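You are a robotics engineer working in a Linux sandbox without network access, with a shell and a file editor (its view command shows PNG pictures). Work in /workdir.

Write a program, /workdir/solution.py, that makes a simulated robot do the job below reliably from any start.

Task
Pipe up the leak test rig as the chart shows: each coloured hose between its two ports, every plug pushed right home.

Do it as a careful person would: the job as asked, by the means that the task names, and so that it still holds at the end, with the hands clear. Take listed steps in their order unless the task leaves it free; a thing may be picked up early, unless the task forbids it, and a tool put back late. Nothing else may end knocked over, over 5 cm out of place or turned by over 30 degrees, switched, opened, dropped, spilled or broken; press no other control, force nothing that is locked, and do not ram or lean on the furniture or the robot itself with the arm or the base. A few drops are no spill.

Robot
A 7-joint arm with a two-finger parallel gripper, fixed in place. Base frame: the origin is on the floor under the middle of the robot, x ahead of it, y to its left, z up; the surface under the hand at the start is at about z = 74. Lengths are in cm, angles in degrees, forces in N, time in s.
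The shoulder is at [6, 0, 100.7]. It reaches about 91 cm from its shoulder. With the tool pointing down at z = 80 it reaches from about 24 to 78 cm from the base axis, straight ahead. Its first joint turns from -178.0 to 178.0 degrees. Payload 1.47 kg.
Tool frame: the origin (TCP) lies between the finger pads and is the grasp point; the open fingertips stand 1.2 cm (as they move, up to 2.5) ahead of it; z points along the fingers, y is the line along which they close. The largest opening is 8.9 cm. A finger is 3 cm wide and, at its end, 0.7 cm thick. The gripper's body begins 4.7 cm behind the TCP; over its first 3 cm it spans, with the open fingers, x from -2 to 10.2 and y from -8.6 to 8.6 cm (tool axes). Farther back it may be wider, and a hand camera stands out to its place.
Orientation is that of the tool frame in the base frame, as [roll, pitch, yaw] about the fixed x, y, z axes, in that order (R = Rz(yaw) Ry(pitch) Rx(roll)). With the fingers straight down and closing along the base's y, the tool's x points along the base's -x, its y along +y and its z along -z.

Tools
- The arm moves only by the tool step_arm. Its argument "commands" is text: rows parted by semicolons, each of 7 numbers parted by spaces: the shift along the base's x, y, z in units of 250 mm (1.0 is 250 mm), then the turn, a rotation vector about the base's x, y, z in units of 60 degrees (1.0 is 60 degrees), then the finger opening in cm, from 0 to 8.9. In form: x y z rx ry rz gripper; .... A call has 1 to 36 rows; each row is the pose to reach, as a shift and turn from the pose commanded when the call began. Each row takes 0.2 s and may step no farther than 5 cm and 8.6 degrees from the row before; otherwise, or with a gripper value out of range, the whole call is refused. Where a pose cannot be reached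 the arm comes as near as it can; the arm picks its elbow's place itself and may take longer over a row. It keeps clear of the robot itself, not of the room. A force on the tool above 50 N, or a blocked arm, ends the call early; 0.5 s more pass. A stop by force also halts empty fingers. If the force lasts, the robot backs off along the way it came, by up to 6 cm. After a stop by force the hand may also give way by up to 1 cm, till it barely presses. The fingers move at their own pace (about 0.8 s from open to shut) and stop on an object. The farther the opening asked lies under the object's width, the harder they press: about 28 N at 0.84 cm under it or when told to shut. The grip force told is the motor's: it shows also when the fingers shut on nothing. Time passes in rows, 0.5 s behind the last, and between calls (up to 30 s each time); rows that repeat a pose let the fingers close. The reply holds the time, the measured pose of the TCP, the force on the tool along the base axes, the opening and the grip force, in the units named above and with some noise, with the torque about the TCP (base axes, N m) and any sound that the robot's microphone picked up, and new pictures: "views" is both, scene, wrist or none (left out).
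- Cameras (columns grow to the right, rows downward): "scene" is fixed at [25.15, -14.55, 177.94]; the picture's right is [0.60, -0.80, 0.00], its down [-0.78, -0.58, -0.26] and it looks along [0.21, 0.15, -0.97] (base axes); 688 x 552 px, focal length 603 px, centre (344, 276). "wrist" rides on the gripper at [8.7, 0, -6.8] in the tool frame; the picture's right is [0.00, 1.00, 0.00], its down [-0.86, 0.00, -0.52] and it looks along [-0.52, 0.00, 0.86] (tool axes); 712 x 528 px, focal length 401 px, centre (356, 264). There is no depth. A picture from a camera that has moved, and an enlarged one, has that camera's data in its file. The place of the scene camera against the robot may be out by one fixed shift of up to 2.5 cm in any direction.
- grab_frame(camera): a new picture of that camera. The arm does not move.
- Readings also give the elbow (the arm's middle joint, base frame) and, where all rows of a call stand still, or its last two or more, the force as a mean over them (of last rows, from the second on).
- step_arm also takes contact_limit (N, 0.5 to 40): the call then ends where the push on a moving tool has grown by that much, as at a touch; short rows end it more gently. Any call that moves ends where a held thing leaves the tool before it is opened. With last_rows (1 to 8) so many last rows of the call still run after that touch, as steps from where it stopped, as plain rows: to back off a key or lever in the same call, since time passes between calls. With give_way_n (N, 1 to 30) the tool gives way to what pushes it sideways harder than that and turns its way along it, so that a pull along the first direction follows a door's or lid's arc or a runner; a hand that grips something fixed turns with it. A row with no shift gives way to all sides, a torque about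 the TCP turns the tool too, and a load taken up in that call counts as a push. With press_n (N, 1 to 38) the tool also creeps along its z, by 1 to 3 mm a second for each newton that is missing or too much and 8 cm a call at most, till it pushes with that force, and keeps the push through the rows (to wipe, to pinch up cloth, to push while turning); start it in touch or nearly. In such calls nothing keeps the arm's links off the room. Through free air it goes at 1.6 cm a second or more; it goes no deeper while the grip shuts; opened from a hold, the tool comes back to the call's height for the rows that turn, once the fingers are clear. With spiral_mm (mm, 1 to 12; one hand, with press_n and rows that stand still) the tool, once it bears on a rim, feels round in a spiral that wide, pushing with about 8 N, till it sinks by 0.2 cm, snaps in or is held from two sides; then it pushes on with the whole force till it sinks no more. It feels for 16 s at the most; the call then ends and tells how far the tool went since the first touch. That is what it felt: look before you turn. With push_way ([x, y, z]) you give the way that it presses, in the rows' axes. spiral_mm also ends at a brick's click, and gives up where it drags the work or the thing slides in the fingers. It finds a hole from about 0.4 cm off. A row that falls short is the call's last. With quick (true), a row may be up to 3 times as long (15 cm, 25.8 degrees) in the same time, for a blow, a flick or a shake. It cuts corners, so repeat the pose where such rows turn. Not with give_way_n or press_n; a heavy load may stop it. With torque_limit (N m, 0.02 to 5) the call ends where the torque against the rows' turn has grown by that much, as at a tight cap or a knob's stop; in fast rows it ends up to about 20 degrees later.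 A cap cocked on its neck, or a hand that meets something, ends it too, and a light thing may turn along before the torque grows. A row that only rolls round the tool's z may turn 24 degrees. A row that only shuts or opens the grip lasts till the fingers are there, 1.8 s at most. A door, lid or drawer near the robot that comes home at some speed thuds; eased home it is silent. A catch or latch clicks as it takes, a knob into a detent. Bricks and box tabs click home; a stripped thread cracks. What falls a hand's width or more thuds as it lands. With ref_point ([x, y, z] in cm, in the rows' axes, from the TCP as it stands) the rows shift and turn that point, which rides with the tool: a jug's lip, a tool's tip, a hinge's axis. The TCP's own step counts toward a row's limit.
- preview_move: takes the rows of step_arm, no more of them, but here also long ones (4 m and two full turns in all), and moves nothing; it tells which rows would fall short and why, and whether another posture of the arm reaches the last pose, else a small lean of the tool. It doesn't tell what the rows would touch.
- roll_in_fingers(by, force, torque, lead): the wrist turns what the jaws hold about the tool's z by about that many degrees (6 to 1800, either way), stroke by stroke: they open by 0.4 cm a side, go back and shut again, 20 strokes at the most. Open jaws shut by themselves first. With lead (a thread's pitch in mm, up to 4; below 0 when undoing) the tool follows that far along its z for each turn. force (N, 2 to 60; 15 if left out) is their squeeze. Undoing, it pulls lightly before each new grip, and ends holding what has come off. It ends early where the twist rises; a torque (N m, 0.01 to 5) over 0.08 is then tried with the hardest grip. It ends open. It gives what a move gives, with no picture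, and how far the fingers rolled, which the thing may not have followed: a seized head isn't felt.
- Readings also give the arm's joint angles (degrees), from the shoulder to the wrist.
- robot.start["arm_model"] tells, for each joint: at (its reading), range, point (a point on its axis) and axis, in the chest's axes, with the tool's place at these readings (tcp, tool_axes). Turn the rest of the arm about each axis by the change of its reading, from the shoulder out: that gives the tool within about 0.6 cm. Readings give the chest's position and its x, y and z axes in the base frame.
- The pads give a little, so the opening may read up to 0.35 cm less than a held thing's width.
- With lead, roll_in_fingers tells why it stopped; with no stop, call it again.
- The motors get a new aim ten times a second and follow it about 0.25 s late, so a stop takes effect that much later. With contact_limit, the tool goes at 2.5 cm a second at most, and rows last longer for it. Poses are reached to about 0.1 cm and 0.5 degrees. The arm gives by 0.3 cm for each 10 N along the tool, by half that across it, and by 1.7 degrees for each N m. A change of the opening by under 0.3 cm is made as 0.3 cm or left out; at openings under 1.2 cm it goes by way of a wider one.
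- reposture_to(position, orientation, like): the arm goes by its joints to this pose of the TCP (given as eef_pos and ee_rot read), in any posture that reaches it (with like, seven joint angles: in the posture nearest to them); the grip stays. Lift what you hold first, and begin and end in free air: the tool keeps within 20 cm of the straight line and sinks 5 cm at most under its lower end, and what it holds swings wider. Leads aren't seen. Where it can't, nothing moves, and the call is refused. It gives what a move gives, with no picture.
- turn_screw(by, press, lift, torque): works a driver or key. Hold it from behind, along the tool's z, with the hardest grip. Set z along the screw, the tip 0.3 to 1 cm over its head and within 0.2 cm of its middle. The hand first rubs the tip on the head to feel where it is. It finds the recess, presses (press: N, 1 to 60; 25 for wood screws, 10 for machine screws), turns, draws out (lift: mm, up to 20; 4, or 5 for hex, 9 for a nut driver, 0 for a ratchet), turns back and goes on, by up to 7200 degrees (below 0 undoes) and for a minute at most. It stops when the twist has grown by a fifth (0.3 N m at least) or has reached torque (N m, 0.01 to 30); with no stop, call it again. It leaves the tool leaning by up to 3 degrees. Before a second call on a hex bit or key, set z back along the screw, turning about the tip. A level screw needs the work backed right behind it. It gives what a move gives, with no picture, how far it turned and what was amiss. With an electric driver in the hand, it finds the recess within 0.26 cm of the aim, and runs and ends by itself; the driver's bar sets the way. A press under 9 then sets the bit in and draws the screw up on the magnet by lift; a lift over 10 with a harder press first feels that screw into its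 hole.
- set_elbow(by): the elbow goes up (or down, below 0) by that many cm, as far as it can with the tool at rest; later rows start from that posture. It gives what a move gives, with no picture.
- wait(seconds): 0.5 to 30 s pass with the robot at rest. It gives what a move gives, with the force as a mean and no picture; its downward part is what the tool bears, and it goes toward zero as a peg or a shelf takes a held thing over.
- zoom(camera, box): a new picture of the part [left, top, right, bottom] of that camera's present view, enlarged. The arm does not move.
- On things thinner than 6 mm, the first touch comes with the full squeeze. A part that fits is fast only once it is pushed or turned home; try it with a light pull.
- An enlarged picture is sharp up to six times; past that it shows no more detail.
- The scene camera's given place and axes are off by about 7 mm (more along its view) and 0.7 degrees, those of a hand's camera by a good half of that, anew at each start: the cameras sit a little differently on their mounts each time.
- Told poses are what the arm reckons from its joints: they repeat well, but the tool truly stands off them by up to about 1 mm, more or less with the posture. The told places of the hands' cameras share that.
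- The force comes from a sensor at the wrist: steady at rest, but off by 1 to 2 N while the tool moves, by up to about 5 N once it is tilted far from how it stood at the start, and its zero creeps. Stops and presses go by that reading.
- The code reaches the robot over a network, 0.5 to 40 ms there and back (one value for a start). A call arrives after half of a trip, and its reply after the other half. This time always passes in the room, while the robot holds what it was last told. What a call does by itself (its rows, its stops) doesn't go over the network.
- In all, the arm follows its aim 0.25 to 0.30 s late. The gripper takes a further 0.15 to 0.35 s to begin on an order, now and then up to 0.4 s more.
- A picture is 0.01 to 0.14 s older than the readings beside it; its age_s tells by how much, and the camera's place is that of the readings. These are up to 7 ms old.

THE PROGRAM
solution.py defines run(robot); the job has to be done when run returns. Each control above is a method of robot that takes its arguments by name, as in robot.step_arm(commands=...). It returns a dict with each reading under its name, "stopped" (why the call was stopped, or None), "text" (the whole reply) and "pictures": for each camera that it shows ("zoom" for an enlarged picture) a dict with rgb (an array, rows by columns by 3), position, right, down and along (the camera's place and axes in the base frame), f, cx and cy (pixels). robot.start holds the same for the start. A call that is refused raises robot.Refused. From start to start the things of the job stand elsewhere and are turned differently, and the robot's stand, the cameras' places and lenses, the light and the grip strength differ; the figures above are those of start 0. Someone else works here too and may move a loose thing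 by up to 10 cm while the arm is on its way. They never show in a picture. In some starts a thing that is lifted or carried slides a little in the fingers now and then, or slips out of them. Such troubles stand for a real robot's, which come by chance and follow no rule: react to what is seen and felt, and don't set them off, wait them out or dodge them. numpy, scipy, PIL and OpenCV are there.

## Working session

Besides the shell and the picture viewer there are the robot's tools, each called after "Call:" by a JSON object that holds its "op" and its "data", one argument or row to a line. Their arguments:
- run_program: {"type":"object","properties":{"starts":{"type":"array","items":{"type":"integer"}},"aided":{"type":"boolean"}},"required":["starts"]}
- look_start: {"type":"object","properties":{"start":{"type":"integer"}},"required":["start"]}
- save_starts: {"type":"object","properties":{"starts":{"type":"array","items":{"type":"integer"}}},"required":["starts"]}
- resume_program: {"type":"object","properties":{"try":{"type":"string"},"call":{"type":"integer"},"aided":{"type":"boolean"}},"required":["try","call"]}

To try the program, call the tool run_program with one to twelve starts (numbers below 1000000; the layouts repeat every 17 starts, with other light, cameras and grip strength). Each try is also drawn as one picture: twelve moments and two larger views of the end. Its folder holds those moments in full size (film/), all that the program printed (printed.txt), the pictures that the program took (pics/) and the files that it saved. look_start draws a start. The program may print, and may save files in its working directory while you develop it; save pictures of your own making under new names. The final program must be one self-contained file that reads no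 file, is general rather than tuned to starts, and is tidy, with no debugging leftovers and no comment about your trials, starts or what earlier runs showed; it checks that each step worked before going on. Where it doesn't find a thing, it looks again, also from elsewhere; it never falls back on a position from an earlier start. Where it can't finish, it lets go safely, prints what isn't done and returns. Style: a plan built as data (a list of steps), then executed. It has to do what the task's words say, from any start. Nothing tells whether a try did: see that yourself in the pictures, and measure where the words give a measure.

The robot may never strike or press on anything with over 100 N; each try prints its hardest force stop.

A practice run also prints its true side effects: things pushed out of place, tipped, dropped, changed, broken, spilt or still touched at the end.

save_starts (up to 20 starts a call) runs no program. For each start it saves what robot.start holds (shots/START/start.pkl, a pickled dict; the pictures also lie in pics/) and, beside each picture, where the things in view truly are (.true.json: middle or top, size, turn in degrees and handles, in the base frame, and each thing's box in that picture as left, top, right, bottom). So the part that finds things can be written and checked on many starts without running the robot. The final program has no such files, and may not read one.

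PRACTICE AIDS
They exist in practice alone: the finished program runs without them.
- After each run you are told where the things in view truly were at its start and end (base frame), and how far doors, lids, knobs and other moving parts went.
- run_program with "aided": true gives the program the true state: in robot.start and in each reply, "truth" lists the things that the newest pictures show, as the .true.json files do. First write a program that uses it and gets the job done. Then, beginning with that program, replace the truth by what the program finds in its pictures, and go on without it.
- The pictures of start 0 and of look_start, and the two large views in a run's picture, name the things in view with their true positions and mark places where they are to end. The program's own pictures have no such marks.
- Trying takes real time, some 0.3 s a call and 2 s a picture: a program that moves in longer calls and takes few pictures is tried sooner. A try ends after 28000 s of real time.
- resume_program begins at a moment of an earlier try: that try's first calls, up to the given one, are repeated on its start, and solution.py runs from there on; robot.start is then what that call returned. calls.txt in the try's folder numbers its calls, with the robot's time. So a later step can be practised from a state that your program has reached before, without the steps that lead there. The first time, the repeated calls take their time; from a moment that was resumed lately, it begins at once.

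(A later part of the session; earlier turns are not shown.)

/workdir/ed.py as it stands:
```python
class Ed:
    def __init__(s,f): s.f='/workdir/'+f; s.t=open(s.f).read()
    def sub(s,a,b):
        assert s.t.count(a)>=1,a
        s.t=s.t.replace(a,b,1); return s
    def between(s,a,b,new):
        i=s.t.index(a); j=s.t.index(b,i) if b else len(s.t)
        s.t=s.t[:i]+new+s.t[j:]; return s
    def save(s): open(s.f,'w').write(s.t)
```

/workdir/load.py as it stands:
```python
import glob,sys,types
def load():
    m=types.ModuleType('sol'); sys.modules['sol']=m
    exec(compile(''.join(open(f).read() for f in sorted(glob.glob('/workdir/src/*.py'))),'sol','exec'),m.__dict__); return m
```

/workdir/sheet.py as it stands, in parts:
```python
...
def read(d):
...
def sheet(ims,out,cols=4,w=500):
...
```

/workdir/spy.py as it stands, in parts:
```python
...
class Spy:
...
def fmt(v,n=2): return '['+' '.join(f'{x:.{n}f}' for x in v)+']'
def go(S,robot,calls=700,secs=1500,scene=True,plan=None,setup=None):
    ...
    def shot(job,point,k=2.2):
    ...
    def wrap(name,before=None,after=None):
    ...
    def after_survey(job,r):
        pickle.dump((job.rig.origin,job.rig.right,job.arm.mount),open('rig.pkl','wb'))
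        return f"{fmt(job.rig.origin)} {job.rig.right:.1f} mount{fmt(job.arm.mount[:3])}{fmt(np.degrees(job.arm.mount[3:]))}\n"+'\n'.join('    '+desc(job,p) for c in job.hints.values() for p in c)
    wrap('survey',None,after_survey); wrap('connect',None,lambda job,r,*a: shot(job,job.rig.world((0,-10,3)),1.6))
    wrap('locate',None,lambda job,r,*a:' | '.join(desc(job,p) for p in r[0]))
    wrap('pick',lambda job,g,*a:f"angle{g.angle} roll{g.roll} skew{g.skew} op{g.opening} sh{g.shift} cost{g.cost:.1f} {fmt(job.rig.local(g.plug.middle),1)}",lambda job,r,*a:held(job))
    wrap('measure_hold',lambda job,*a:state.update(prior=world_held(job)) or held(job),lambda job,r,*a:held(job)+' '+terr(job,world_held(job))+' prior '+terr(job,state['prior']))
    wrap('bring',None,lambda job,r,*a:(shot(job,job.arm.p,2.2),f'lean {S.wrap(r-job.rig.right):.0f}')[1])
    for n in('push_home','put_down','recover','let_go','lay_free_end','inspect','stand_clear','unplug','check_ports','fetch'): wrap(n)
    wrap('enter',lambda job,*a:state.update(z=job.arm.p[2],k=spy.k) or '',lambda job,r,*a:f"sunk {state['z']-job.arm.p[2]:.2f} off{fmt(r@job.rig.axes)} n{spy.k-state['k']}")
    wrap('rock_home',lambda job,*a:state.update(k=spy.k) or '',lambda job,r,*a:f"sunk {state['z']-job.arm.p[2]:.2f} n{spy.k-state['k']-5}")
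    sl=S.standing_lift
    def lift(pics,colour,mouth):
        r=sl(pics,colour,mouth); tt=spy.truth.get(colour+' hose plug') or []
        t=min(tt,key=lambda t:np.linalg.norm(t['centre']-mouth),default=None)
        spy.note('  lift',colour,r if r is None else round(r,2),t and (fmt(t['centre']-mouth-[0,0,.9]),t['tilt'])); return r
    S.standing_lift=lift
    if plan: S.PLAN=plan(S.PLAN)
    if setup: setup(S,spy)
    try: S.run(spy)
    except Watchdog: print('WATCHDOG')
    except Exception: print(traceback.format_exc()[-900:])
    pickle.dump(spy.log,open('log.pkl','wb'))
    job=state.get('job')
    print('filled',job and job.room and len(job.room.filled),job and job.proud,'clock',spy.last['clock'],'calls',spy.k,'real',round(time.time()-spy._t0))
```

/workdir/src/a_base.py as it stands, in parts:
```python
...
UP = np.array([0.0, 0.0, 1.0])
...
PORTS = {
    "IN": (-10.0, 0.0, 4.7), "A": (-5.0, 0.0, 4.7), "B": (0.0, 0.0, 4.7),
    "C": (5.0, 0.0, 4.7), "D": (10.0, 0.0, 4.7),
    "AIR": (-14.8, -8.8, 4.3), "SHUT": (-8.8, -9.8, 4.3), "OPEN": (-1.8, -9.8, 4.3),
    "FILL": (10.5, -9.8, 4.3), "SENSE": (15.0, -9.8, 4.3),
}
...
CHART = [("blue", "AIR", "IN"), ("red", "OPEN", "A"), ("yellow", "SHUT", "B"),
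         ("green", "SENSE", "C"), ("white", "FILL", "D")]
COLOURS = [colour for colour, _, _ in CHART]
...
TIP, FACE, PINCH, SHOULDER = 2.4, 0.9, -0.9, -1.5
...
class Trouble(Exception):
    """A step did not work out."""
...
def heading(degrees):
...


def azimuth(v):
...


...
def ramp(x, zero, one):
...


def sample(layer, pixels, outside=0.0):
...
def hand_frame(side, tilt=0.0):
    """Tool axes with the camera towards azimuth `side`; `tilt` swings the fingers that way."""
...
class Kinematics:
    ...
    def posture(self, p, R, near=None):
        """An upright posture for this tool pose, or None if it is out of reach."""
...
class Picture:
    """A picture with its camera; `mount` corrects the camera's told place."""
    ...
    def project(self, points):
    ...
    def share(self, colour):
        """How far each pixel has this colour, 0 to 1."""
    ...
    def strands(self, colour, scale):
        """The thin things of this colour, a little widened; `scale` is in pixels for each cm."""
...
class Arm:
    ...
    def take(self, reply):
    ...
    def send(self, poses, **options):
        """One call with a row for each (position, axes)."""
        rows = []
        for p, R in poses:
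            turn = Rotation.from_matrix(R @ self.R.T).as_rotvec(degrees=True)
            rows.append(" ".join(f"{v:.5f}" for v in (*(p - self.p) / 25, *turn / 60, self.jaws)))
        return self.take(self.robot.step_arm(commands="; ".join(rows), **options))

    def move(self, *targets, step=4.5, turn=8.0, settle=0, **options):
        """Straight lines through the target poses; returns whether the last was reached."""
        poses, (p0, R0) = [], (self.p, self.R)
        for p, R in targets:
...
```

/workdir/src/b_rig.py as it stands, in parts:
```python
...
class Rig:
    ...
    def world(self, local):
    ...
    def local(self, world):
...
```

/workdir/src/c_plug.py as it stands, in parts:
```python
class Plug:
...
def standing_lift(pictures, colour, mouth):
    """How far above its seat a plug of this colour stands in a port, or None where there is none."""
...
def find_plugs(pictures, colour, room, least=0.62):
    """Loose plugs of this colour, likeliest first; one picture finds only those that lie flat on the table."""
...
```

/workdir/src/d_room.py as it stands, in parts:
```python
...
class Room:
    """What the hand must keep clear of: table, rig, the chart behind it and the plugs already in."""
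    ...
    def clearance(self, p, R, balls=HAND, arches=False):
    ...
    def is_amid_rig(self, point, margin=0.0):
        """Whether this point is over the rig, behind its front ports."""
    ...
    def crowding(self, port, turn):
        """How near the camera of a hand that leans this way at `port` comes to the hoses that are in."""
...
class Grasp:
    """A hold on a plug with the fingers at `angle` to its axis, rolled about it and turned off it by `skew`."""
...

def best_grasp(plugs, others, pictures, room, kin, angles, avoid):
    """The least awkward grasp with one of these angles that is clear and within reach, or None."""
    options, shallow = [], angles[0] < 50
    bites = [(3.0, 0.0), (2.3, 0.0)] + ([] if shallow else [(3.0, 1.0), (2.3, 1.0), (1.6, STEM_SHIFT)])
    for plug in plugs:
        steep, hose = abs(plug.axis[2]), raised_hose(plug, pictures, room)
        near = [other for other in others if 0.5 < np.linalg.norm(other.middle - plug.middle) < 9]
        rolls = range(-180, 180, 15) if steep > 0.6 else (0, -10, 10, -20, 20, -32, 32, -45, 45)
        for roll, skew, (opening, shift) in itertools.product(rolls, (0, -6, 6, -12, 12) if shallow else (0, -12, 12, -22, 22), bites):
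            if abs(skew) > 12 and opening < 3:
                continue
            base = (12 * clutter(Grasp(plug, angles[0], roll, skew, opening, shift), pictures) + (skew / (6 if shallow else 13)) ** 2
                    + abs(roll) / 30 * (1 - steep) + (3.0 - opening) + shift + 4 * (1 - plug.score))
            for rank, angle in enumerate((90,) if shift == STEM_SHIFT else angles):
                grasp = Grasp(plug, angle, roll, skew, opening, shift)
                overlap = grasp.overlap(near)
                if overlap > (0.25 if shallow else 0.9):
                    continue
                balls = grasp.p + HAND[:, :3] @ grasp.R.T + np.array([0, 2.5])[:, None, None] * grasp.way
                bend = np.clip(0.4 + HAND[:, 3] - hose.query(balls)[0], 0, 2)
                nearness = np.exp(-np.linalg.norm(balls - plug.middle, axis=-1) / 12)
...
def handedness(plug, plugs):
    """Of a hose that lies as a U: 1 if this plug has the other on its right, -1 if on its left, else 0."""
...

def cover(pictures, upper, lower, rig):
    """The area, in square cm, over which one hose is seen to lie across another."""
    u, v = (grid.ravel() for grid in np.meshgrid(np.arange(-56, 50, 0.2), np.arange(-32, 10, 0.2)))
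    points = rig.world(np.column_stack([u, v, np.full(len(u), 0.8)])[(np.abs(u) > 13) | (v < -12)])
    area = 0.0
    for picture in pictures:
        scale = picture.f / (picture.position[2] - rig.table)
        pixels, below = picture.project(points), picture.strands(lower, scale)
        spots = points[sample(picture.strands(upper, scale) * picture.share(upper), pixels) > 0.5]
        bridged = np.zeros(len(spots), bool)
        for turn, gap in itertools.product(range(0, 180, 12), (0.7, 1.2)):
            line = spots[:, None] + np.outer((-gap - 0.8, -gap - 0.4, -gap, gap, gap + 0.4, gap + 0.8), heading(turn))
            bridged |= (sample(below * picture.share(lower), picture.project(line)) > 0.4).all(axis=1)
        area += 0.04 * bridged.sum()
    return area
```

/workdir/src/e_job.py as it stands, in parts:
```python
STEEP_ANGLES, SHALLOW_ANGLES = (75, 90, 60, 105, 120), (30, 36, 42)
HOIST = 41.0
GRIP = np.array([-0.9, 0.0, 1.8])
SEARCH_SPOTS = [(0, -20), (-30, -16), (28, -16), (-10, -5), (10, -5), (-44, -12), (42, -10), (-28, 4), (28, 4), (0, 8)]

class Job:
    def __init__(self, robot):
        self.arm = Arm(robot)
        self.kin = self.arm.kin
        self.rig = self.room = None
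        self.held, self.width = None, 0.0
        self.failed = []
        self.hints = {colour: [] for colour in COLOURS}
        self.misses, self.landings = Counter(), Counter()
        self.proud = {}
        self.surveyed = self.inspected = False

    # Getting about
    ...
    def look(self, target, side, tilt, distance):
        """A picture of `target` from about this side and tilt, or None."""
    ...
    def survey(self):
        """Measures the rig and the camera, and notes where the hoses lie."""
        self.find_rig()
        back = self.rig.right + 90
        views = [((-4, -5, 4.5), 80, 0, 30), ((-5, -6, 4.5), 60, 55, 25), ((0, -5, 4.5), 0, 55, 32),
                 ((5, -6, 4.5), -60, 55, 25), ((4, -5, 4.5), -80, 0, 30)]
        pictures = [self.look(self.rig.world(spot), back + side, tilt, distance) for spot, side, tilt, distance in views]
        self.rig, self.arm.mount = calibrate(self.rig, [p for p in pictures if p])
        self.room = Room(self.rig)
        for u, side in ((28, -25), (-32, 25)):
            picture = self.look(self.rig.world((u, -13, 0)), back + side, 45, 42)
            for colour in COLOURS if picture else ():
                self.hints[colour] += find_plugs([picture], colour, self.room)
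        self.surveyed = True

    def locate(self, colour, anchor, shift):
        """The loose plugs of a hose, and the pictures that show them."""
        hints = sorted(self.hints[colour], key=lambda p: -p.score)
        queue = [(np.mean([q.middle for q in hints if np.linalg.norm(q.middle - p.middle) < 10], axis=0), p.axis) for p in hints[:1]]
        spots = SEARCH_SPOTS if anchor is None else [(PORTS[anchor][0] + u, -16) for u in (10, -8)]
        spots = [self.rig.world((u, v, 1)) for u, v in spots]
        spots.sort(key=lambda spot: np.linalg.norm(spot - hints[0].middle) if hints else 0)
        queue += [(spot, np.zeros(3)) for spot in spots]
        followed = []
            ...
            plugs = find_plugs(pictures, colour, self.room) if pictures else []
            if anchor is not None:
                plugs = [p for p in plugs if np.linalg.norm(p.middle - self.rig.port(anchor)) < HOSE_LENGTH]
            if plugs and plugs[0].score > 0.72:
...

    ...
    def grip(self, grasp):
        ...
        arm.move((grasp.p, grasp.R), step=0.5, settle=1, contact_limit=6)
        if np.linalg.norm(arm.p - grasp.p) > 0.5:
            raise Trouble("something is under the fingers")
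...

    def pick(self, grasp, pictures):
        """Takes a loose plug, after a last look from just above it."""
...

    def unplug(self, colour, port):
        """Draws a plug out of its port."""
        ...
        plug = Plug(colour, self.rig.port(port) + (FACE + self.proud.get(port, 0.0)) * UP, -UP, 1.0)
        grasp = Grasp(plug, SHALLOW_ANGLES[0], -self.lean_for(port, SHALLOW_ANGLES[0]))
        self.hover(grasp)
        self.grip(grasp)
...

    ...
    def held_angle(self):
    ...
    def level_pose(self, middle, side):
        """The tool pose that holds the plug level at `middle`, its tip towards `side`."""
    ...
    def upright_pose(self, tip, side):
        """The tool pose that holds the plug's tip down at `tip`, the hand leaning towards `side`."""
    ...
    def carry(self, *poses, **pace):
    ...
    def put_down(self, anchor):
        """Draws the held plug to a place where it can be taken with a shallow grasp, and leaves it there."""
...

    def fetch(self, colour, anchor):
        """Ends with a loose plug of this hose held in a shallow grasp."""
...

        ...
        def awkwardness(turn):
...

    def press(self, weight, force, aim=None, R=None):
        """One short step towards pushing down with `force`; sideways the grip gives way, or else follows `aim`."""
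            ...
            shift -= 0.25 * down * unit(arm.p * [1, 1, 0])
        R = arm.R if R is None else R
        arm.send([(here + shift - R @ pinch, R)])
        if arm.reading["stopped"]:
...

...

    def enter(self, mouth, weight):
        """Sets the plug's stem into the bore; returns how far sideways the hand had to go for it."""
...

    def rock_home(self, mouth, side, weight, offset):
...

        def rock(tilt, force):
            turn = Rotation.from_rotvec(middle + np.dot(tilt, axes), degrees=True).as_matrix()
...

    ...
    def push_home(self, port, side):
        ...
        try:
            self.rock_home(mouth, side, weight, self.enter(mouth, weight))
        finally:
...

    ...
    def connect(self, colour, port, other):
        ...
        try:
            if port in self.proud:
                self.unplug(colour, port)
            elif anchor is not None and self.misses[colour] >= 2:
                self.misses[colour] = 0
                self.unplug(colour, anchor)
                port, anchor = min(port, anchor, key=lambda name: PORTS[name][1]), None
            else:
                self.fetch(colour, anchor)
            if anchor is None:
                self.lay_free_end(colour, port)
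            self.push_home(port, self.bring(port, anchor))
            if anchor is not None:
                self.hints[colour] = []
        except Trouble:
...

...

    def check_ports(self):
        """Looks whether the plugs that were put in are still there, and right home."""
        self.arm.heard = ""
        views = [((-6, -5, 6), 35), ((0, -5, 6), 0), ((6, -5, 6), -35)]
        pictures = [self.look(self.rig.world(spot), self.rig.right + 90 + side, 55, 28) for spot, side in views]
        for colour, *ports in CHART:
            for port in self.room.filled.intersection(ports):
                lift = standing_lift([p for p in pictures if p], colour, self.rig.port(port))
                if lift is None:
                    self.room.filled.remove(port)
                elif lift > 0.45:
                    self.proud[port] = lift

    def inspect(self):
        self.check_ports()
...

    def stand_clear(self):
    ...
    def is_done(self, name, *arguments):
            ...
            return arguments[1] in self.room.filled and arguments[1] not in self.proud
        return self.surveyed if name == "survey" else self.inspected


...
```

```bash
cd /workdir; grep -n -A22 '^> enter' runs/018_start10/trace.txt | cut -c1-150 | sed -n 1,50p; grep -n -B6 -A3 'TEXT' runs/018_start*/trace.txt | cut -c1-190 | sed -n 1,60p
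```

```text
56:> enter 
57-   32 step_a 1  54.0 [27.66, 43.09, 82.75] [-179, 44, -84] F [1.0, 0.1, 0.7] op 1.47 q [75, 8, -15, 140, 105, 26, 47]  
58-   33 step_a 1  54.7 [27.66, 43.09, 82.54] [-179, 44, -84] F [0.8, 0.2, 3.5] op 1.47 q [80, 9, -21, 140, 106, 27, 47]  
59-   34 step_a 1  55.5 [27.67, 43.15, 82.51] [-179, 44, -84] F [-0.4, -1.4, 8.7] op 1.47 q [80, 9, -21, 140, 106, 27, 46]  
60-   35 step_a 3 {'press_n': 9, 'spiral_mm': 5, 'push_way': [0, 0, -1]} 63.2 [27.41, 43.19, 82.0] [-176, 45, -85] F [0.7, 0.1, 2.6] op 1.47 q [80, 9,
61-      TEXT ngles: [80.2, 9.3, -19.3, 140.5, 115.0, 24.6, 40.0] | elbow: [9.3, 9.21, 128.79] | joints allow a turn about the tool's z of: [130.0, -2
62-< enter sunk 0.99 off[-0.24 -0.07 0.00] n4
63-> rock_home -84.84884976126656 
64-   36 step_a 1  64.0 [27.72, 43.16, 81.94] [-180, 46, -85] F [0.5, -1.1, 7.7] op 1.47 q [78, 10, -20, 140, 108, 30, 43]  
65-   37 step_a 1  64.7 [27.71, 43.15, 81.64] [-180, 46, -85] F [0.8, 1.9, 6.1] op 1.47 q [78, 10, -20, 140, 110, 30, 42]  
66-   38 step_a 1  65.6 [27.75, 43.15, 81.64] [180, 46, -85] F [0.6, 1.4, 10.3] op 1.47 q [78, 11, -20, 140, 109, 31, 43]  
67-   39 step_a 1  66.4 [27.72, 43.15, 81.55] [-180, 46, -85] F [0.4, 1.4, 14.2] op 1.47 q [78, 11, -20, 140, 110, 30, 43]  
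68-   40 step_a 1  67.2 [27.74, 43.14, 81.47] [-180, 46, -84] F [0.0, -0.1, 18.0] op 1.47 q [78, 11, -20, 140, 110, 30, 42]  
69-   41 step_a 1  68.0 [27.75, 43.13, 81.45] [-180, 46, -84] F [1.5, 2.0, 17.6] op 1.47 q [78, 11, -20, 140, 110, 30, 42]  
70-   42 step_a 1  68.8 [27.77, 43.15, 81.42] [180, 46, -85] F [0.8, 0.9, 19.9] op 1.47 q [78, 11, -20, 140, 110, 30, 43]  
71-   43 step_a 1  69.6 [27.81, 43.04, 81.07] [180, 44, -86] F [2.0, 1.7, 14.0] op 1.47 q [78, 11, -19, 140, 107, 28, 46]  {'heard': 'snap'}
72-   44 step_a 1  70.4 [27.79, 43.0, 81.04] [-180, 44, -85] F [0.5, -3.5, 22.8] op 1.47 q [78, 11, -20, 140, 108, 29, 44]  
73-   45 step_a 1  71.1 [27.78, 43.07, 81.06] [-180, 44, -85] F [1.7, -3.3, 19.1] op 1.47 q [78, 11, -19, 140, 108, 28, 45]  
74-   46 step_a 1  72.0 [27.87, 43.07, 81.05] [178, 44, -86] F [1.6, -2.6, 20.0] op 1.47 q [77, 12, -19, 139, 106, 30, 47]  
75-   47 step_a 1  72.8 [27.83, 42.92, 81.01] [180, 46, -85] F [1.3, -3.7, 23.0] op 1.47 q [77, 12, -20, 140, 110, 32, 41]  
76-   48 step_a 1  73.6 [27.72, 43.0, 81.06] [-178, 45, -83] F [4.3, -1.3, 18.5] op 1.47 q [78, 11, -19, 140, 111, 29, 40]  
77-< rock_home sunk 1.93 n8
78-   49 step_a 1  74.3 [27.73, 43.01, 81.07] [-178, 45, -84] F [2.3, 0.6, 11.1] op 1.47 q [78, 11, -19, 140, 111, 29, 41]  
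--
117:> enter 
118-   75 step_a 1  117.4 [38.84, 46.69, 83.49] [180, 32, -45] F [0.8, 0.5, 0.1] op 1.47 q [67, 33, -27, 101, 54, 64, 57]  
119-   76 step_a 1  118.1 [38.8, 46.68, 83.17] [180, 32, -45] F [1.3, 0.5, 0.2] op 1.47 q [67, 33, -27, 102, 54, 64, 57]  
120-   77 step_a 1  118.9 [38.84, 46.75, 83.02] [180, 32, -45] F [0.9, 0.4, 2.5] op 1.47 q [66, 33, -27, 101, 54, 64, 56]  
121-   78 step_a 1  119.7 [38.86, 46.72, 82.9] [180, 32, -45] F [-0.3, -0.9, 5.8] op 1.47 q [66, 34, -26, 101, 54, 64, 56]  
122-< enter sunk 0.89 off[-0.03 0.04 0.00] n4
123-> rock_home -44.848849761266564 
124-   79 step_a 1  120.5 [38.81, 46.69, 82.56] [-180, 32, -45] F [2.0, 1.5, 4.2] op 1.47 q [66, 33, -26, 102, 55, 62, 55]  
125-   80 step_a 1  121.2 [38.85, 46.69, 82.48] [-180, 33, -45] F [1.3, 0.6, 8.5] op 1.47 q [66, 34, -26, 102, 55, 63, 55]  
126-   81 step_a 1  122.0 [38.85, 46.7, 82.45] [-180, 33, -44] F [2.0, 1.6, 11.3] op 1.47 q [66, 34, -26, 102, 55, 63, 55]  
127-   82 step_a 1  122.8 [38.83, 46.69, 82.4] [-180, 33, -45] F [0.8, 0.2, 14.7] op 1.47 q [66, 34, -26, 102, 55, 63, 55]  
128-   83 step_a 1  123.6 [38.83, 46.7, 82.36] [-180, 32, -45] F [1.6, 1.5, 17.0] op 1.47 q [66, 34, -26, 102, 55, 63, 55]  
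129-   84 step_a 1  124.3 [38.83, 46.69, 82.31] [-180, 33, -45] F [2.4, 1.0, 18.4] op 1.47 q [66, 34, -26, 102, 55, 62, 55]  
130-   85 step_a 1  125.1 [38.85, 46.73, 82.29] [180, 32, -45] F [2.0, 0.0, 20.6] op 1.47 q [66, 34, -26, 101, 55, 63, 56]  
131-   86 step_a 1  125.9 [38.79, 46.74, 82.33] [-180, 31, -45] F [2.6, 0.8, 18.5] op 1.47 q [67, 33, -26, 102, 54, 61, 56]  
132-   87 step_a 1  126.7 [38.9, 46.74, 81.9] [178, 32, -46] F [4.7, 2.0, 12.3] op 1.47 q [66, 35, -26, 100, 53, 64, 57]  {'heard': 'snap'}
133-   88 step_a 1  127.4 [38.93, 46.7, 81.86] [178, 32, -46] F [2.6, -1.0, 18.8] op 1.47 q [65, 35, -26, 100, 54, 64, 56]  
134-   89 step_a 1  128.2 [38.91, 46.73, 81.9] [179, 31, -45] F [2.5, -3.0, 19.4] op 1.47 q [66, 35, -26, 100, 53, 63, 57]  
135-   90 step_a 1  129.0 [38.95, 46.73, 81.85] [177, 32, -46] F [3.1, -2.6, 19.1] op 1.47 q [65, 36, -26, 99, 53, 65, 58]  
136-   91 step_a 1  129.8 [38.97, 46.65, 81.73] [179, 34, -45] F [2.9, -1.0, 19.6] op 1.47 q [64, 35, -25, 100, 56, 64, 55]  
137-   92 step_a 1  130.5 [38.88, 46.68, 81.79] [-180, 32, -45] F [4.5, 0.0, 19.3] op 1.47 q [66, 34, -25, 102, 55, 62, 55]  
138-< rock_home sunk 2.00 n9
139-   93 step_a 1  131.3 [38.88, 46.71, 81.81] [180, 32, -45] F [3.2, 0.1, 12.2] op 1.47 q [66, 34, -25, 102, 54, 62, 56]  
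--
232:> enter 
233-   156 step_a 1  224.3 [36.95, 33.41, 82.6] [-169, 43, -58] F [0.9, 0.3, 0.7] op 1.52 q [18, 10, 15, 138, 70, 43, 36]  
runs/018_start0/trace.txt-56-   33 step_a 6  61.7 [45.96, 10.42, 83.1] [177, 44, -112] F [0.1, -0.3, 0.1] op 1.48 q [12, 2, -13, 147, 73, 44, 49]  
runs/018_start0/trace.txt-57-> enter 
runs/018_start0/trace.txt-58-   34 step_a 1  62.4 [45.96, 10.43, 82.9] [177, 44, -112] F [0.2, 0.0, 0.1] op 1.48 q [12, 2, -13, 147, 74, 44, 48]  
runs/018_start0/trace.txt-59-   35 step_a 1  63.2 [45.97, 10.47, 82.65] [177, 44, -112] F [-0.4, 0.6, 2.6] op 1.48 q [12, 3, -13, 146, 74, 44, 47]  
runs/018_start0/trace.txt-60-   36 step_a 1  63.9 [46.0, 10.49, 82.63] [177, 44, -112] F [-2.9, 0.7, 9.9] op 1.48 q [12, 3, -13, 146, 75, 45, 47]  
runs/018_start0/trace.txt-61-   37 step_a 3 {'press_n': 9, 'spiral_mm': 5, 'push_way': [0, 0, -1]} 74.5 [46.25, 10.3, 82.13] [178, 44, -115] F [-0.1, 0.3, 1.8] op 1.51 q [12, 3, -12, 148, 80
runs/018_start0/trace.txt:62:      TEXT angles: [12.4, 3.0, -12.3, 147.5, 79.5, 41.4, 46.1] | elbow: [12.8, 0.3, 129.7] | joints allow a turn about the tool's z of: [120.0, -220.0] | the too
runs/018_start0/trace.txt-63-< enter sunk 0.97 off[0.12 0.29 0.00] n4
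runs/018_start0/trace.txt-64-> rock_home -110.01869176694362 
runs/018_start0/trace.txt-65-   38 step_a 1  75.3 [46.25, 10.29, 82.12] [-180, 44, -110] F [1.0, -0.6, 6.4] op 1.51 q [12, 4, -13, 147, 78, 43, 43]  
--
runs/018_start0/trace.txt-180-   121 step_a 6  166.2 [44.78, -2.38, 83.07] [-170, 44, -103] F [-0.1, -0.2, 0.2] op 1.51 q [-18, 2, -5, 147, 65, 51, 32]  
runs/018_start0/trace.txt-181-> enter 
runs/018_start0/trace.txt-182-   122 step_a 1  167.0 [44.78, -2.39, 82.76] [-170, 44, -103] F [0.2, -0.4, 0.2] op 1.51 q [-18, 2, -5, 147, 66, 51, 31]  
runs/018_start0/trace.txt-183-   123 step_a 1  167.7 [44.79, -2.39, 82.6] [-170, 44, -103] F [-1.8, 0.0, 4.4] op 1.51 q [-18, 3, -5, 147, 66, 51, 31]  
runs/018_start0/trace.txt-184-   124 step_a 1  168.5 [44.76, -2.41, 82.59] [-170, 44, -103] F [-0.8, 0.5, 9.0] op 1.51 q [-19, 3, -5, 147, 66, 51, 30]  
runs/018_start0/trace.txt-185-   125 step_a 3 {'press_n': 9, 'spiral_mm': 5, 'push_way': [0, 0, -1]} 176.9 [44.36, -2.06, 82.11] [-170, 44, -104] F [0.0, 0.0, 2.2] op 1.48 q [-18, 2, -4, 148
runs/018_start0/trace.txt:186:      TEXT es: [-18.1, 2.4, -4.4, 148.3, 68.3, 49.4, 29.3] | elbow: [11.99, -2.39, 129.81] | joints allow a turn about the tool's z of: [140.0, -200.0] | the to
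runs/018_start0/trace.txt-187-< enter sunk 0.96 off[-0.32 -0.42 0.00] n4
runs/018_start0/trace.txt-188-> rock_home -110.01869176694362 
runs/018_start0/trace.txt-189-   126 step_a 1  177.9 [44.91, -2.37, 81.92] [180, 46, -110] F [-0.9, 0.3, 5.7] op 1.48 q [-19, 8, -6, 142, 62, 56, 37]  
--
runs/018_start0/trace.txt-270-   189 step_a 6  248.6 [44.81, -2.27, 83.1] [-165, 43, -99] F [-0.2, -0.5, 0.0] op 1.56 q [-7, 1, -16, 149, 69, 49, 27]  
runs/018_start0/trace.txt-271-> enter 
runs/018_start0/trace.txt-272-   190 step_a 1  249.4 [44.8, -2.31, 82.78] [-165, 43, -99] F [-0.4, -0.4, 0.3] op 1.56 q [-7, 1, -16, 149, 70, 49, 26]  
runs/018_start0/trace.txt-273-   191 step_a 1  250.1 [44.8, -2.3, 82.62] [-165, 43, -99] F [-1.8, 0.0, 4.5] op 1.56 q [-7, 2, -16, 148, 70, 49, 25]  
runs/018_start0/trace.txt-274-   192 step_a 1  250.9 [44.78, -2.32, 82.6] [-164, 44, -99] F [-1.1, 0.2, 8.7] op 1.56 q [-7, 2, -16, 148, 70, 50, 25]  
runs/018_start0/trace.txt-275-   193 step_a 3 {'press_n': 9, 'spiral_mm': 5, 'push_way': [0, 0, -1]} 267.9 [45.2, -3.2, 81.03] [-164, 41, -99] F [0.1, -0.5, 1.1] op 1.48 q [-7, 5, -16, 147, 
runs/018_start0/trace.txt:276:      TEXT gles: [-6.7, 4.8, -15.5, 147.2, 71.4, 47.2, 22.5] | elbow: [13.29, -2.3, 129.5] | joints allow a turn about the tool's z of: [150.0, -190.0] | the to
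runs/018_start0/trace.txt-277-! enter the plug does not find the bore
runs/018_start0/trace.txt-278-   194 step_a 1  268.7 [45.22, -3.18, 81.23] [-164, 41, -99] F [-0.1, -0.1, -0.1] op 1.48 q [-7, 4, -16, 147, 71, 47, 23]  
runs/018_start0/trace.txt-279-! push_home the plug does not find the bore
--
runs/018_start0/trace.txt-325-   224 step_a 6  327.2 [44.89, -2.71, 83.03] [179, 44, -111] F [0.2, -0.2, 0.1] op 1.48 q [-22, 5, -2, 142, 58, 55, 42]  
runs/018_start0/trace.txt-326-> enter 
runs/018_start0/trace.txt-327-   225 step_a 1  328.0 [44.9, -2.72, 82.76] [179, 44, -111] F [0.1, -0.4, -0.2] op 1.48 q [-22, 5, -2, 142, 58, 54, 42]  
runs/018_start0/trace.txt-328-   226 step_a 1  328.7 [44.9, -2.72, 82.56] [179, 44, -111] F [-0.8, 0.0, 2.4] op 1.48 q [-22, 6, -2, 142, 58, 54, 42]  
runs/018_start0/trace.txt-329-   227 step_a 1  329.5 [44.9, -2.75, 82.53] [179, 44, -110] F [-3.0, 0.6, 10.2] op 1.48 q [-22, 6, -2, 142, 58, 55, 41]  
runs/018_start0/trace.txt-330-   228 step_a 3 {'press_n': 9, 'spiral_mm': 5, 'push_way': [0, 0, -1]} 340.1 [44.5, -2.85, 81.63] [-178, 42, -113] F [0.7, 0.1, 1.0] op 1.48 q [-20, 4, -2, 146,
runs/018_start0/trace.txt:331:      TEXT les: [-20.5, 3.7, -1.8, 146.3, 63.2, 48.5, 39.5] | elbow: [12.59, -2.72, 129.6] | joints allow a turn about the tool's z of: [130.0, -210.0] | the to
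runs/018_start0/trace.txt-332-< enter sunk 1.40 off[0.14 -0.39 0.00] n4
runs/018_start0/trace.txt-333-> rock_home -110.01869176694362 
runs/018_start0/trace.txt-334-   229 step_a 1  340.9 [44.82, -2.89, 81.68] [180, 41, -110] F [-3.0, -1.8, 8.0] op 1.48 q [-20, 6, -2, 143, 57, 51, 42]  
--
runs/018_start0/trace.txt-726-   500 step_a 5  701.3 [45.72, -18.95, 83.37] [179, 32, -91] F [-0.3, -0.7, -0.4] op 1.48 q [0, 26, -42, 114, 41, 77, 27]  
runs/018_start0/trace.txt-727-> enter 
runs/018_start0/trace.txt-728-   501 step_a 1  702.0 [45.72, -18.97, 83.14] [179, 32, -91] F [-0.3, -0.8, -0.6] op 1.48 q [0, 27, -42, 114, 41, 77, 27]  
runs/018_start0/trace.txt-729-   502 step_a 1  702.8 [45.73, -18.99, 82.77] [179, 32, -91] F [0.0, -1.0, -0.4] op 1.48 q [0, 27, -42, 114, 42, 76, 27]  
runs/018_start0/trace.txt-730-   503 step_a 1  703.5 [45.74, -19.01, 82.67] [179, 32, -91] F [-1.8, 0.1, 5.0] op 1.48 q [0, 28, -42, 113, 42, 77, 27]  
runs/018_start0/trace.txt-731-   504 step_a 3 {'press_n': 9, 'spiral_mm': 5, 'push_way': [0, 0, -1]} 714.1 [45.55, -19.35, 81.82] [-180, 32, -93] F [-0.1, -0.4, 0.7] op 1.48 q [-1, 27, -41, 
runs/018_start0/trace.txt:732:      TEXT s: [-0.9, 26.9, -41.0, 115.7, 43.5, 73.6, 26.5] | elbow: [22.71, -3.69, 125.0] | joints allow a turn about the tool's z of: [160.0, -210.0] | the too
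runs/018_start0/trace.txt-733-< enter sunk 1.55 off[0.40 -0.17 0.00] n4
runs/018_start0/trace.txt-734-> rock_home -90.01869176694362 
runs/018_start0/trace.txt-735-   505 step_a 1  714.9 [45.69, -19.05, 81.89] [180, 28, -90] F [-3.0, 1.2, 5.9] op 1.48 q [3, 25, -42, 118, 40, 69, 28]  
--
runs/018_start10/trace.txt-55-   31 step_a 6  53.2 [27.63, 43.07, 82.99] [-179, 44, -84] F [0.9, 0.2, 0.6] op 1.47 q [75, 8, -15, 140, 104, 25, 48]  
runs/018_start10/trace.txt-56-> enter 
runs/018_start10/trace.txt-57-   32 step_a 1  54.0 [27.66, 43.09, 82.75] [-179, 44, -84] F [1.0, 0.1, 0.7] op 1.47 q [75, 8, -15, 140, 105, 26, 47]  
runs/018_start10/trace.txt-58-   33 step_a 1  54.7 [27.66, 43.09, 82.54] [-179, 44, -84] F [0.8, 0.2, 3.5] op 1.47 q [80, 9, -21, 140, 106, 27, 47]  
runs/018_start10/trace.txt-59-   34 step_a 1  55.5 [27.67, 43.15, 82.51] [-179, 44, -84] F [-0.4, -1.4, 8.7] op 1.47 q [80, 9, -21, 140, 106, 27, 46]  
```

```bash
cd /workdir; cat > my/e1.py <<'EOF'
import sys; sys.path.insert(0,'/workdir')
from ed import Ed
a=Ed('src/a_base.py')
a.sub('''        return self.take(self.robot.step_arm(commands="; ".join(rows), **options))
''','''        try:
            return self.take(self.robot.step_arm(commands="; ".join(rows), **options))
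        except self.robot.Refused as refusal:
            raise Trouble(f"a move was refused: {refusal}")
''')
a.save()

d=Ed('src/d_room.py')
d.sub('def best_grasp(plugs, others, pictures, room, kin, angles, avoid):\n    """The least awkward grasp with one of these angles that is clear and within reach, or None."""',
      'def best_grasp(plugs, others, pictures, room, kin, angles, avoid):\n    """The least awkward grasp that is clear and within reach, or None; `plugs` gives each plug\'s handicap."""')
d.sub('    for plug in plugs:\n        steep, hose','    for plug, handicap in plugs.items():\n        steep, hose')
d.sub('+ shift + 4 * (1 - plug.score))','+ shift + 4 * (1 - plug.score) + handicap)')
d.between('def cover(',None,'''def cover(pictures, upper, lower, points):
    """The area, in square cm, over which one hose is seen to lie across another; `points` are 0.2 cm apart."""
    area = 0.0
    for picture in pictures if len(points) else ():
        scale = picture.f / (picture.position[2] - points[0, 2])
        above, below = (picture.strands(colour, scale) * picture.share(colour) for colour in (upper, lower))
        spots = points[sample(above, picture.project(points)) > 0.5]
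        bridged = np.zeros(len(spots), bool)
        for turn, gap in itertools.product(range(0, 180, 12), (0.7, 1.2)):
            line = spots[:, None] + np.outer((-gap - 0.8, -gap - 0.4, -gap, gap, gap + 0.4, gap + 0.8), heading(turn))
            bridged |= (sample(below, picture.project(line)) > 0.4).all(axis=1)
        area += 0.04 * bridged.sum()
    return area


def working_order(pictures, plugs, rig):
    """The chart's rows in an order that takes upper hoses first and leaves one side of each back port free."""
    u, v = (grid.ravel() for grid in np.meshgrid(np.arange(-56, 50, 0.2), np.arange(-32, 4, 0.2)))
    points = rig.world(np.column_stack([u, v, np.full(len(u), 0.8)])[(np.abs(u) > 13) | (v < -12)])
    near = [cKDTree([p.at(-7) for p in plugs[colour]] + [999 * UP]).query(points)[0] < 13 for colour in COLOURS]
    areas = np.array([[cover(pictures, a, b, points[near[i] & near[j]]) if i != j else 0.0
                       for j, b in enumerate(COLOURS)] for i, a in enumerate(COLOURS)])
    lies_over = ramp(areas - areas.T, 0.15, 0.5)
    orders = [order for order in itertools.permutations(range(len(CHART)))
              if all(np.ptp(order[:k + 1]) == k for k in range(len(order)))]
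    best = min(orders, key=lambda order: sum(lies_over[j, i] + 0.06 * (i > j) for i, j in itertools.combinations(order, 2)))
    return [CHART[i] for i in best]
''')
d.save()

e=Ed('src/e_job.py')
e.sub('''SEARCH_SPOTS =''','''LEANS = (0, -20, -40, -60, 20, -80)
PROBES = [radius * heading(turn) for radius, gap in ((0, 360), (0.33, 60), (0, 360), (0.62, 30)) for turn in range(0, 360, gap)]
SEARCH_SPOTS =''')
e.sub('''        self.proud = {}
        self.surveyed = self.inspected = False
''','''        self.senses = dict.fromkeys(COLOURS, 1)
        self.proud = {}
        self.order = None
        self.inspected = False
''')
e.between('        for u, side in ((28, -25), (-32, 25)):','    def locate','''        pictures = [self.look(self.rig.world((u, -13, 0)), back + side, 45, 42) for u, side in ((28, -25), (-32, 25))]
        pictures = [p for p in pictures if p]
        self.hints = {colour: [plug for p in pictures for plug in find_plugs([p], colour, self.room)] for colour in COLOURS}
        self.order = working_order(pictures, self.hints, self.rig)

''')
e.sub('''        if np.linalg.norm(arm.p - grasp.p) > 0.5:''','''        if np.linalg.norm(arm.p - grasp.p) > (0.5 if grasp.angle < 50 else 0.75):''')
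e.sub('''        grasp = Grasp(plug, SHALLOW_ANGLES[0], -self.lean_for(port, SHALLOW_ANGLES[0]))
''','''        lean, _ = self.lean_for(port, SHALLOW_ANGLES[0], senses)
        grasp = Grasp(plug, SHALLOW_ANGLES[0], -self.rig.right - lean)
''')
e.sub('def unplug(self, colour, port):','def unplug(self, colour, port, senses):')
e.between('    def fetch(','    def press(','''    def fetch(self, colour, port, anchor):
        """Ends with a loose plug of this hose held in a shallow grasp."""
        misses = self.misses[colour]
        self.misses[colour] += 1
        for _ in range(3):
            plugs, pictures = self.locate(colour, anchor, misses % 3)
            if anchor is not None and all(self.room.is_amid_rig(plug.middle) for plug in plugs):
                self.misses[colour] += 1
                raise Trouble("the plug lies amid the rig")
            others = plugs + [p for c in COLOURS if c != colour and self.hints[c] for p in find_plugs(pictures, c, self.room)]
            senses = {plug: handedness(plug, plugs) or self.senses[colour] for plug in plugs}
            handicaps = {plug: 0.0 if anchor else min(self.lean_for(port, 36, [senses[plug]])[1], 9.0) for plug in plugs}
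            handy = {plug: cost for plug, cost in handicaps.items() if cost < min(handicaps.values()) + 2.5}
            for choice, angles in ((handy, SHALLOW_ANGLES), (handicaps, STEEP_ANGLES)):
                grasp = best_grasp(choice, others, pictures, self.room, self.kin, angles, self.failed)
                if grasp is not None:
                    break
            else:
                raise Trouble("the plug cannot be reached")
            if anchor is None:
                self.senses[colour] = senses[grasp.plug]
            self.failed.append(grasp)
            self.pick(grasp, pictures)
            self.failed.pop()
            if angles is SHALLOW_ANGLES:
                self.misses[colour] = 0
                return
            self.put_down(anchor)
        raise Trouble("the plug does not lie fit for a grasp")

    # Plugging in

    def facing(self):
        """The side of the hand's camera in the rig's frame, counted the way round that the wrist can turn."""
        bearing = wrap(azimuth(self.arm.p - self.kin.shoulder) - self.rig.right)
        rough = bearing - self.arm.q[6]
        return rough + wrap(azimuth(self.arm.R[:, 1]) + 90 - self.rig.right - rough)

    def lean_for(self, port, angle, senses, facing=90.0):
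        """The side to which the hand best leans at this port, right for sense 1 or left for -1, and its awkwardness."""
        plug = Plug("", self.rig.port(port) + FACE * UP, -UP)
        costs = {}
        for sense, lean in itertools.product(senses, LEANS):
            turn = lean if sense > 0 else 180 - lean
            grasp = Grasp(plug, angle, -self.rig.right - turn)
            q = self.kin.posture(grasp.p, grasp.R)
            squeeze = max(0, 1.5 - self.room.clearance(grasp.p, grasp.R))
            costs[turn] = (abs(lean + 5) / 40 + 3 * squeeze + 1.5 * self.room.crowding(port, turn)
                           + abs(turn - facing) / 400 + 99 * (q is None or abs(q[6]) > 165))
        return min(costs.items(), key=lambda item: item[1])

    def lay_free_end(self, colour, port):
        """Lifts a whole hose and lowers it, level as it lay, so that it bends towards the front of the table."""
        arm, rig, sense = self.arm, self.rig, self.senses[colour]
        a, b, _ = rig.local(arm.p)
        u, side = PORTS[port][0] + sense * (0, 3, -3)[self.landings[colour] % 3], rig.right + 90 - 90 * sense
        self.landings[colour] += 1
        first = (a, b, HOIST) if self.room.is_amid_rig(arm.p, 4.0) else (a, b + 2, 30)
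        aloft, down = [(0.9 * a, -20, HOIST), (u + 6 * sense, -19, 38)], [(u + 6 * sense, -19, 26), (u + 4 * sense, -16, 9)]
        self.carry((rig.world(first), arm.R), *[self.level_pose(rig.world(spot), side) for spot in aloft], ease=5)
        self.hints[colour] = [Plug(colour, rig.world((u, -20, 1)), heading(side), 1.0)]
        self.carry(*[self.level_pose(rig.world(spot), side) for spot in down], step=2.5)

    def bring(self, colour, port, anchor):
        """Carries the held plug to just above its port, round the hose's other end so as not to wind it."""
        rig, facing, (u, v, w) = self.rig, self.facing(), PORTS[port]
        lean, _ = self.lean_for(port, self.held_angle(), [1, -1] if anchor else [self.senses[colour]], facing)
        path = [((u + self.senses[colour], v - 3, w + 7), lean)]
        if anchor is not None:
            a, b, _ = PORTS[anchor]
            begin, end = (90 + wrap(azimuth(np.subtract(spot, PORTS[anchor])) - 90) for spot in (rig.local(self.arm.p), PORTS[port]))
            end = end if v > b else begin + wrap(end - begin)
            self.carry((rig.world((a + 4 * heading(begin)[0], min(b, v) - 6, 21)), self.arm.R))
            shares = np.linspace(0, 1, 2 + int(max(abs(lean - facing), abs(end - begin)) / 60))[1:]
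            path = [((a, b, 20) + 6 * heading(begin + t * (end - begin)), facing + t * (lean - facing)) for t in shares]
            path += [((u, v, 17) + 2 * heading(lean), lean)]
        path += [((u, v, w + 4), lean)]
        self.carry(*[self.upright_pose(rig.world(spot), rig.right + turn) for spot, turn in path], step=2.5)
        return rig.right + lean

''')
e.sub('''        R = arm.R if R is None else R
''','''        spin = np.zeros(3) if R is None else Rotation.from_matrix(R @ arm.R.T).as_rotvec(degrees=True)
        R = Rotation.from_rotvec(spin * 5 / max(np.linalg.norm(spin), 5), degrees=True).as_matrix() @ arm.R
''')
e.between('    def enter(','        def rock(','''    def enter(self, weight):
        """Feels for the bore with the plug's stem, dab by dab; returns how far sideways the hand had to go for it."""
        arm, start, R, rim = self.arm, self.arm.p, self.arm.R, np.inf
        for number, offset in enumerate(PROBES):
            if number:
                arm.move((np.r_[arm.p[:2], start[2] + 0.2], R))
                arm.move((start + offset + 0.1 * UP, R), (start + offset + (0.15 - rim) * UP, R))
            for _ in range(8):
                if self.press(weight, 10.0) > 4.5 or start[2] - arm.p[2] > 1.7:
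                    break
            depth = start[2] - arm.p[2]
            rim = min(rim, depth, 0.7)
            if min(0.75, rim + 0.3) < depth < 1.7 or "snap" in arm.heard:
                return (arm.p - start) * [1, 1, 0]
        raise Trouble("the plug does not find the bore")

    def rock_home(self, mouth, side, weight, offset):
        """Pushes firmly and rocks the plug in a widening spiral till it stands straight enough to snap in."""
        arm, pivot, level = self.arm, mouth - 0.5 * UP, hand_frame(side, -self.held_angle())
        offset = offset * 0.5 / max(np.linalg.norm(offset), 0.5)
        axes = np.array([heading(side - 90), heading(side + 180)])
        middle = np.degrees(np.cross(offset, UP) / 5.0)

''')
e.sub('self.enter(mouth, weight)','self.enter(weight)')
e.between('            if port in self.proud:','            if anchor is not None:\n                self.hints[colour] = []','''            if port in self.proud:
                self.unplug(colour, port, [1, -1] if anchor else [self.senses[colour]])
            elif anchor is not None and self.misses[colour] >= 2:
                self.misses[colour] = 0
                self.unplug(colour, anchor, [self.senses[colour]])
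                self.senses[colour] *= 1 if self.landings[colour] % 2 else -1
                port, anchor = min(port, anchor, key=lambda name: PORTS[name][1]), None
            else:
                self.fetch(colour, port, anchor)
            if anchor is None:
                self.lay_free_end(colour, port)
            self.push_home(port, self.bring(colour, port, anchor))
''')
e.between('    def check_ports(','    def inspect(','''    def check_ports(self):
        """Looks whether the plugs that were put in are still there, and right home."""
        popped, self.arm.heard = "pop" in self.arm.heard, ""
        views = [((7, -5, 6), -35, -20, 34), ((0, -5, 6), 90, 62, 30), ((-7, -5, 6), 215, -20, 34)]
        pictures = [self.look(self.rig.world(spot), self.rig.right + side, tilt, distance) for spot, side, tilt, distance in views]
        for colour, *ports in CHART:
            for port in self.room.filled.intersection(ports):
                lift = standing_lift([p for p in pictures if p], colour, self.rig.port(port))
                if lift is None and popped:
                    self.room.filled.remove(port)
                elif popped and lift > 0.45:
                    self.proud[port] = lift

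''')
e.between('        return self.surveyed if name',None,'''        return self.order is not None if name == "survey" else self.inspected


TRIES, TIME_LIMIT = 7, 3000.0


def make_plan(order):
    """Each hose goes first to its front port and then to its back port."""
    return ([("connect", colour, *ports) for colour, front, back in order for ports in ((front, back), (back, front))]
            + [("inspect",)])


def execute(job, plan):
    """Takes the first step of the plan that is not done, again and again; returns the steps left undone."""
    tries = Counter()
    while job.arm.reading["clock"] < TIME_LIMIT:
        step = next((s for s in plan if tries[s] < TRIES and not job.is_done(*s)), None)
        if step is None:
            break
        tries[step] += 1
        try:
            getattr(job, step[0])(*step[1:])
        except Trouble as trouble:
            print(f"{' '.join(step[:3])}: {trouble}")
    return [step for step in plan if not job.is_done(*step)]


def run(robot):
    job = Job(robot)
    left = execute(job, [("survey",)])
    left = left + make_plan(CHART) if left else execute(job, make_plan(job.order))
    try:
        job.stand_clear()
    except Trouble as trouble:
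        print(f"stand clear: {trouble}")
    print("Not done: " + "; ".join(" ".join(step[:3]) for step in left) if left else "All five hoses are piped up.")
''')
e.save()
s=Ed('spy.py')
s.sub('''mount{fmt(job.arm.mount[:3])}''','''order {[c for c,_,_ in job.order]} mount{fmt(job.arm.mount[:3])}''')
s.sub("""    if plan: S.PLAN=plan(S.PLAN)""","""    if plan: mp=S.make_plan; S.make_plan=lambda order: plan(mp(order))""")
s.sub("""'let_go','lay_free_end',""","""'let_go',""")
s.sub("""    wrap('enter',""","""    wrap('lay_free_end',None,lambda job,r,c,*a:(shot(job,job.arm.p,2.2),f'sense {job.senses[c]}')[1])
    wrap('enter',""")
s.save()
EOF
python my/e1.py && cat > t11.py <<'EOF'
import sys,pickle,numpy as np,cv2,sheet,glob,itertools,time
from load import load; S=load()
cv=S.cover; C={}
def cover(p,a,b,pts):
    C[a,b]=cv(p,a,b,pts); return C[a,b]
S.cover=cover
for run in sys.argv[1:]:
    try: L=sheet.read(run); o,r,m=pickle.load(open(run+'/rig.pkl','rb'))
    except Exception as x: print(run,x); continue
    rig=S.Rig(o,r); room=S.Room(rig); X=[x for x in L if 'survey' in x['tag']][-2:]; pics=[S.Picture(x,m) for x in X]
    hints={c:[q for p in pics for q in S.find_plugs([p],c,room)] for c in S.COLOURS}; t=time.time()
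    order=S.working_order(pics,hints,rig)
    print(run,[c for c,_,_ in order],{f'{a}>{b}':round(float(c),2) for (a,b),c in C.items() if c>0},round(time.time()-t,1),{c:[S.handedness(p,h) for p in h] for c,h in hints.items()})
EOF
ls runs; python t11.py runs/018* runs/014* runs/013*
```

```text
002_start15
003_start6
004_start6
005_start6
006_start6
007_start6
009_start0
009_start10
009_start13
009_start14
009_start15
009_start2
009_start3
009_start4
009_start8
010_start0
010_start13
010_start3
010_start6
011_start20
011_start23
011_start3
011_start6
012_start0
012_start10
012_start13
012_start8
013_start0
014_start0
014_start10
014_start13
014_start8
015_start13
016_start13
017_start13
018_start0
018_start10
018_start13
018_start8
runs/018_start0 ['blue', 'red', 'yellow', 'green', 'white'] {'blue>green': 0.24, 'green>blue': 0.24} 0.2 {'blue': [0], 'red': [1, -1], 'yellow': [-1, 1], 'green': [-1, 1], 'white': [1, -1]}
runs/018_start10 ['blue', 'red', 'yellow', 'green', 'white'] {'blue>green': 0.68, 'green>blue': 0.08} 0.2 {'blue': [-1, 1], 'red': [1, -1], 'yellow': [-1, 1], 'green': [1, -1], 'white': [-1, 1]}
runs/018_start13 ['blue', 'red', 'yellow', 'green', 'white'] {'red>white': 0.16, 'yellow>green': 0.24, 'green>yellow': 0.16} 0.2 {'blue': [-1, 1], 'red': [1, -1], 'yellow': [1, -1], 'green': [1, -1], 'white': [-1, 1]}
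runs/018_start8 ['yellow', 'green', 'white', 'red', 'blue'] {'red>white': 0.2, 'yellow>green': 0.84, 'green>yellow': 0.28, 'white>red': 1.32} 0.4 {'blue': [-1, 1], 'red': [-1, 1], 'yellow': [-1, 1], 'green': [-1, 1], 'white': [-1, 1, 0]}
runs/014_start0 ['blue', 'red', 'yellow', 'green', 'white'] {'blue>green': 0.16, 'green>blue': 0.16} 0.2 {'blue': [0], 'red': [1, -1], 'yellow': [-1, 1], 'green': [1, -1], 'white': [1, -1]}
runs/014_start10 ['blue', 'red', 'yellow', 'green', 'white'] {'blue>green': 0.6, 'green>blue': 0.08} 0.2 {'blue': [-1, 1], 'red': [1, -1], 'yellow': [-1, 1], 'green': [1, -1], 'white': [1, -1]}
runs/014_start13 ['blue', 'red', 'yellow', 'green', 'white'] {'red>white': 0.12, 'yellow>green': 0.24, 'green>yellow': 0.2} 0.2 {'blue': [-1, 1], 'red': [1, -1], 'yellow': [-1, 1], 'green': [1, -1], 'white': [-1, 1]}
runs/014_start8 ['yellow', 'green', 'white', 'red', 'blue'] {'red>white': 0.16, 'yellow>green': 0.56, 'green>yellow': 0.28, 'white>red': 1.32} 0.4 {'blue': [1, -1], 'red': [-1, 1], 'yellow': [-1, 1], 'green': [1, -1], 'white': [-1, 1, 0]}
runs/013_start0 [Errno 2] No such file or directory: 'runs/013_start0/log.pkl'
```

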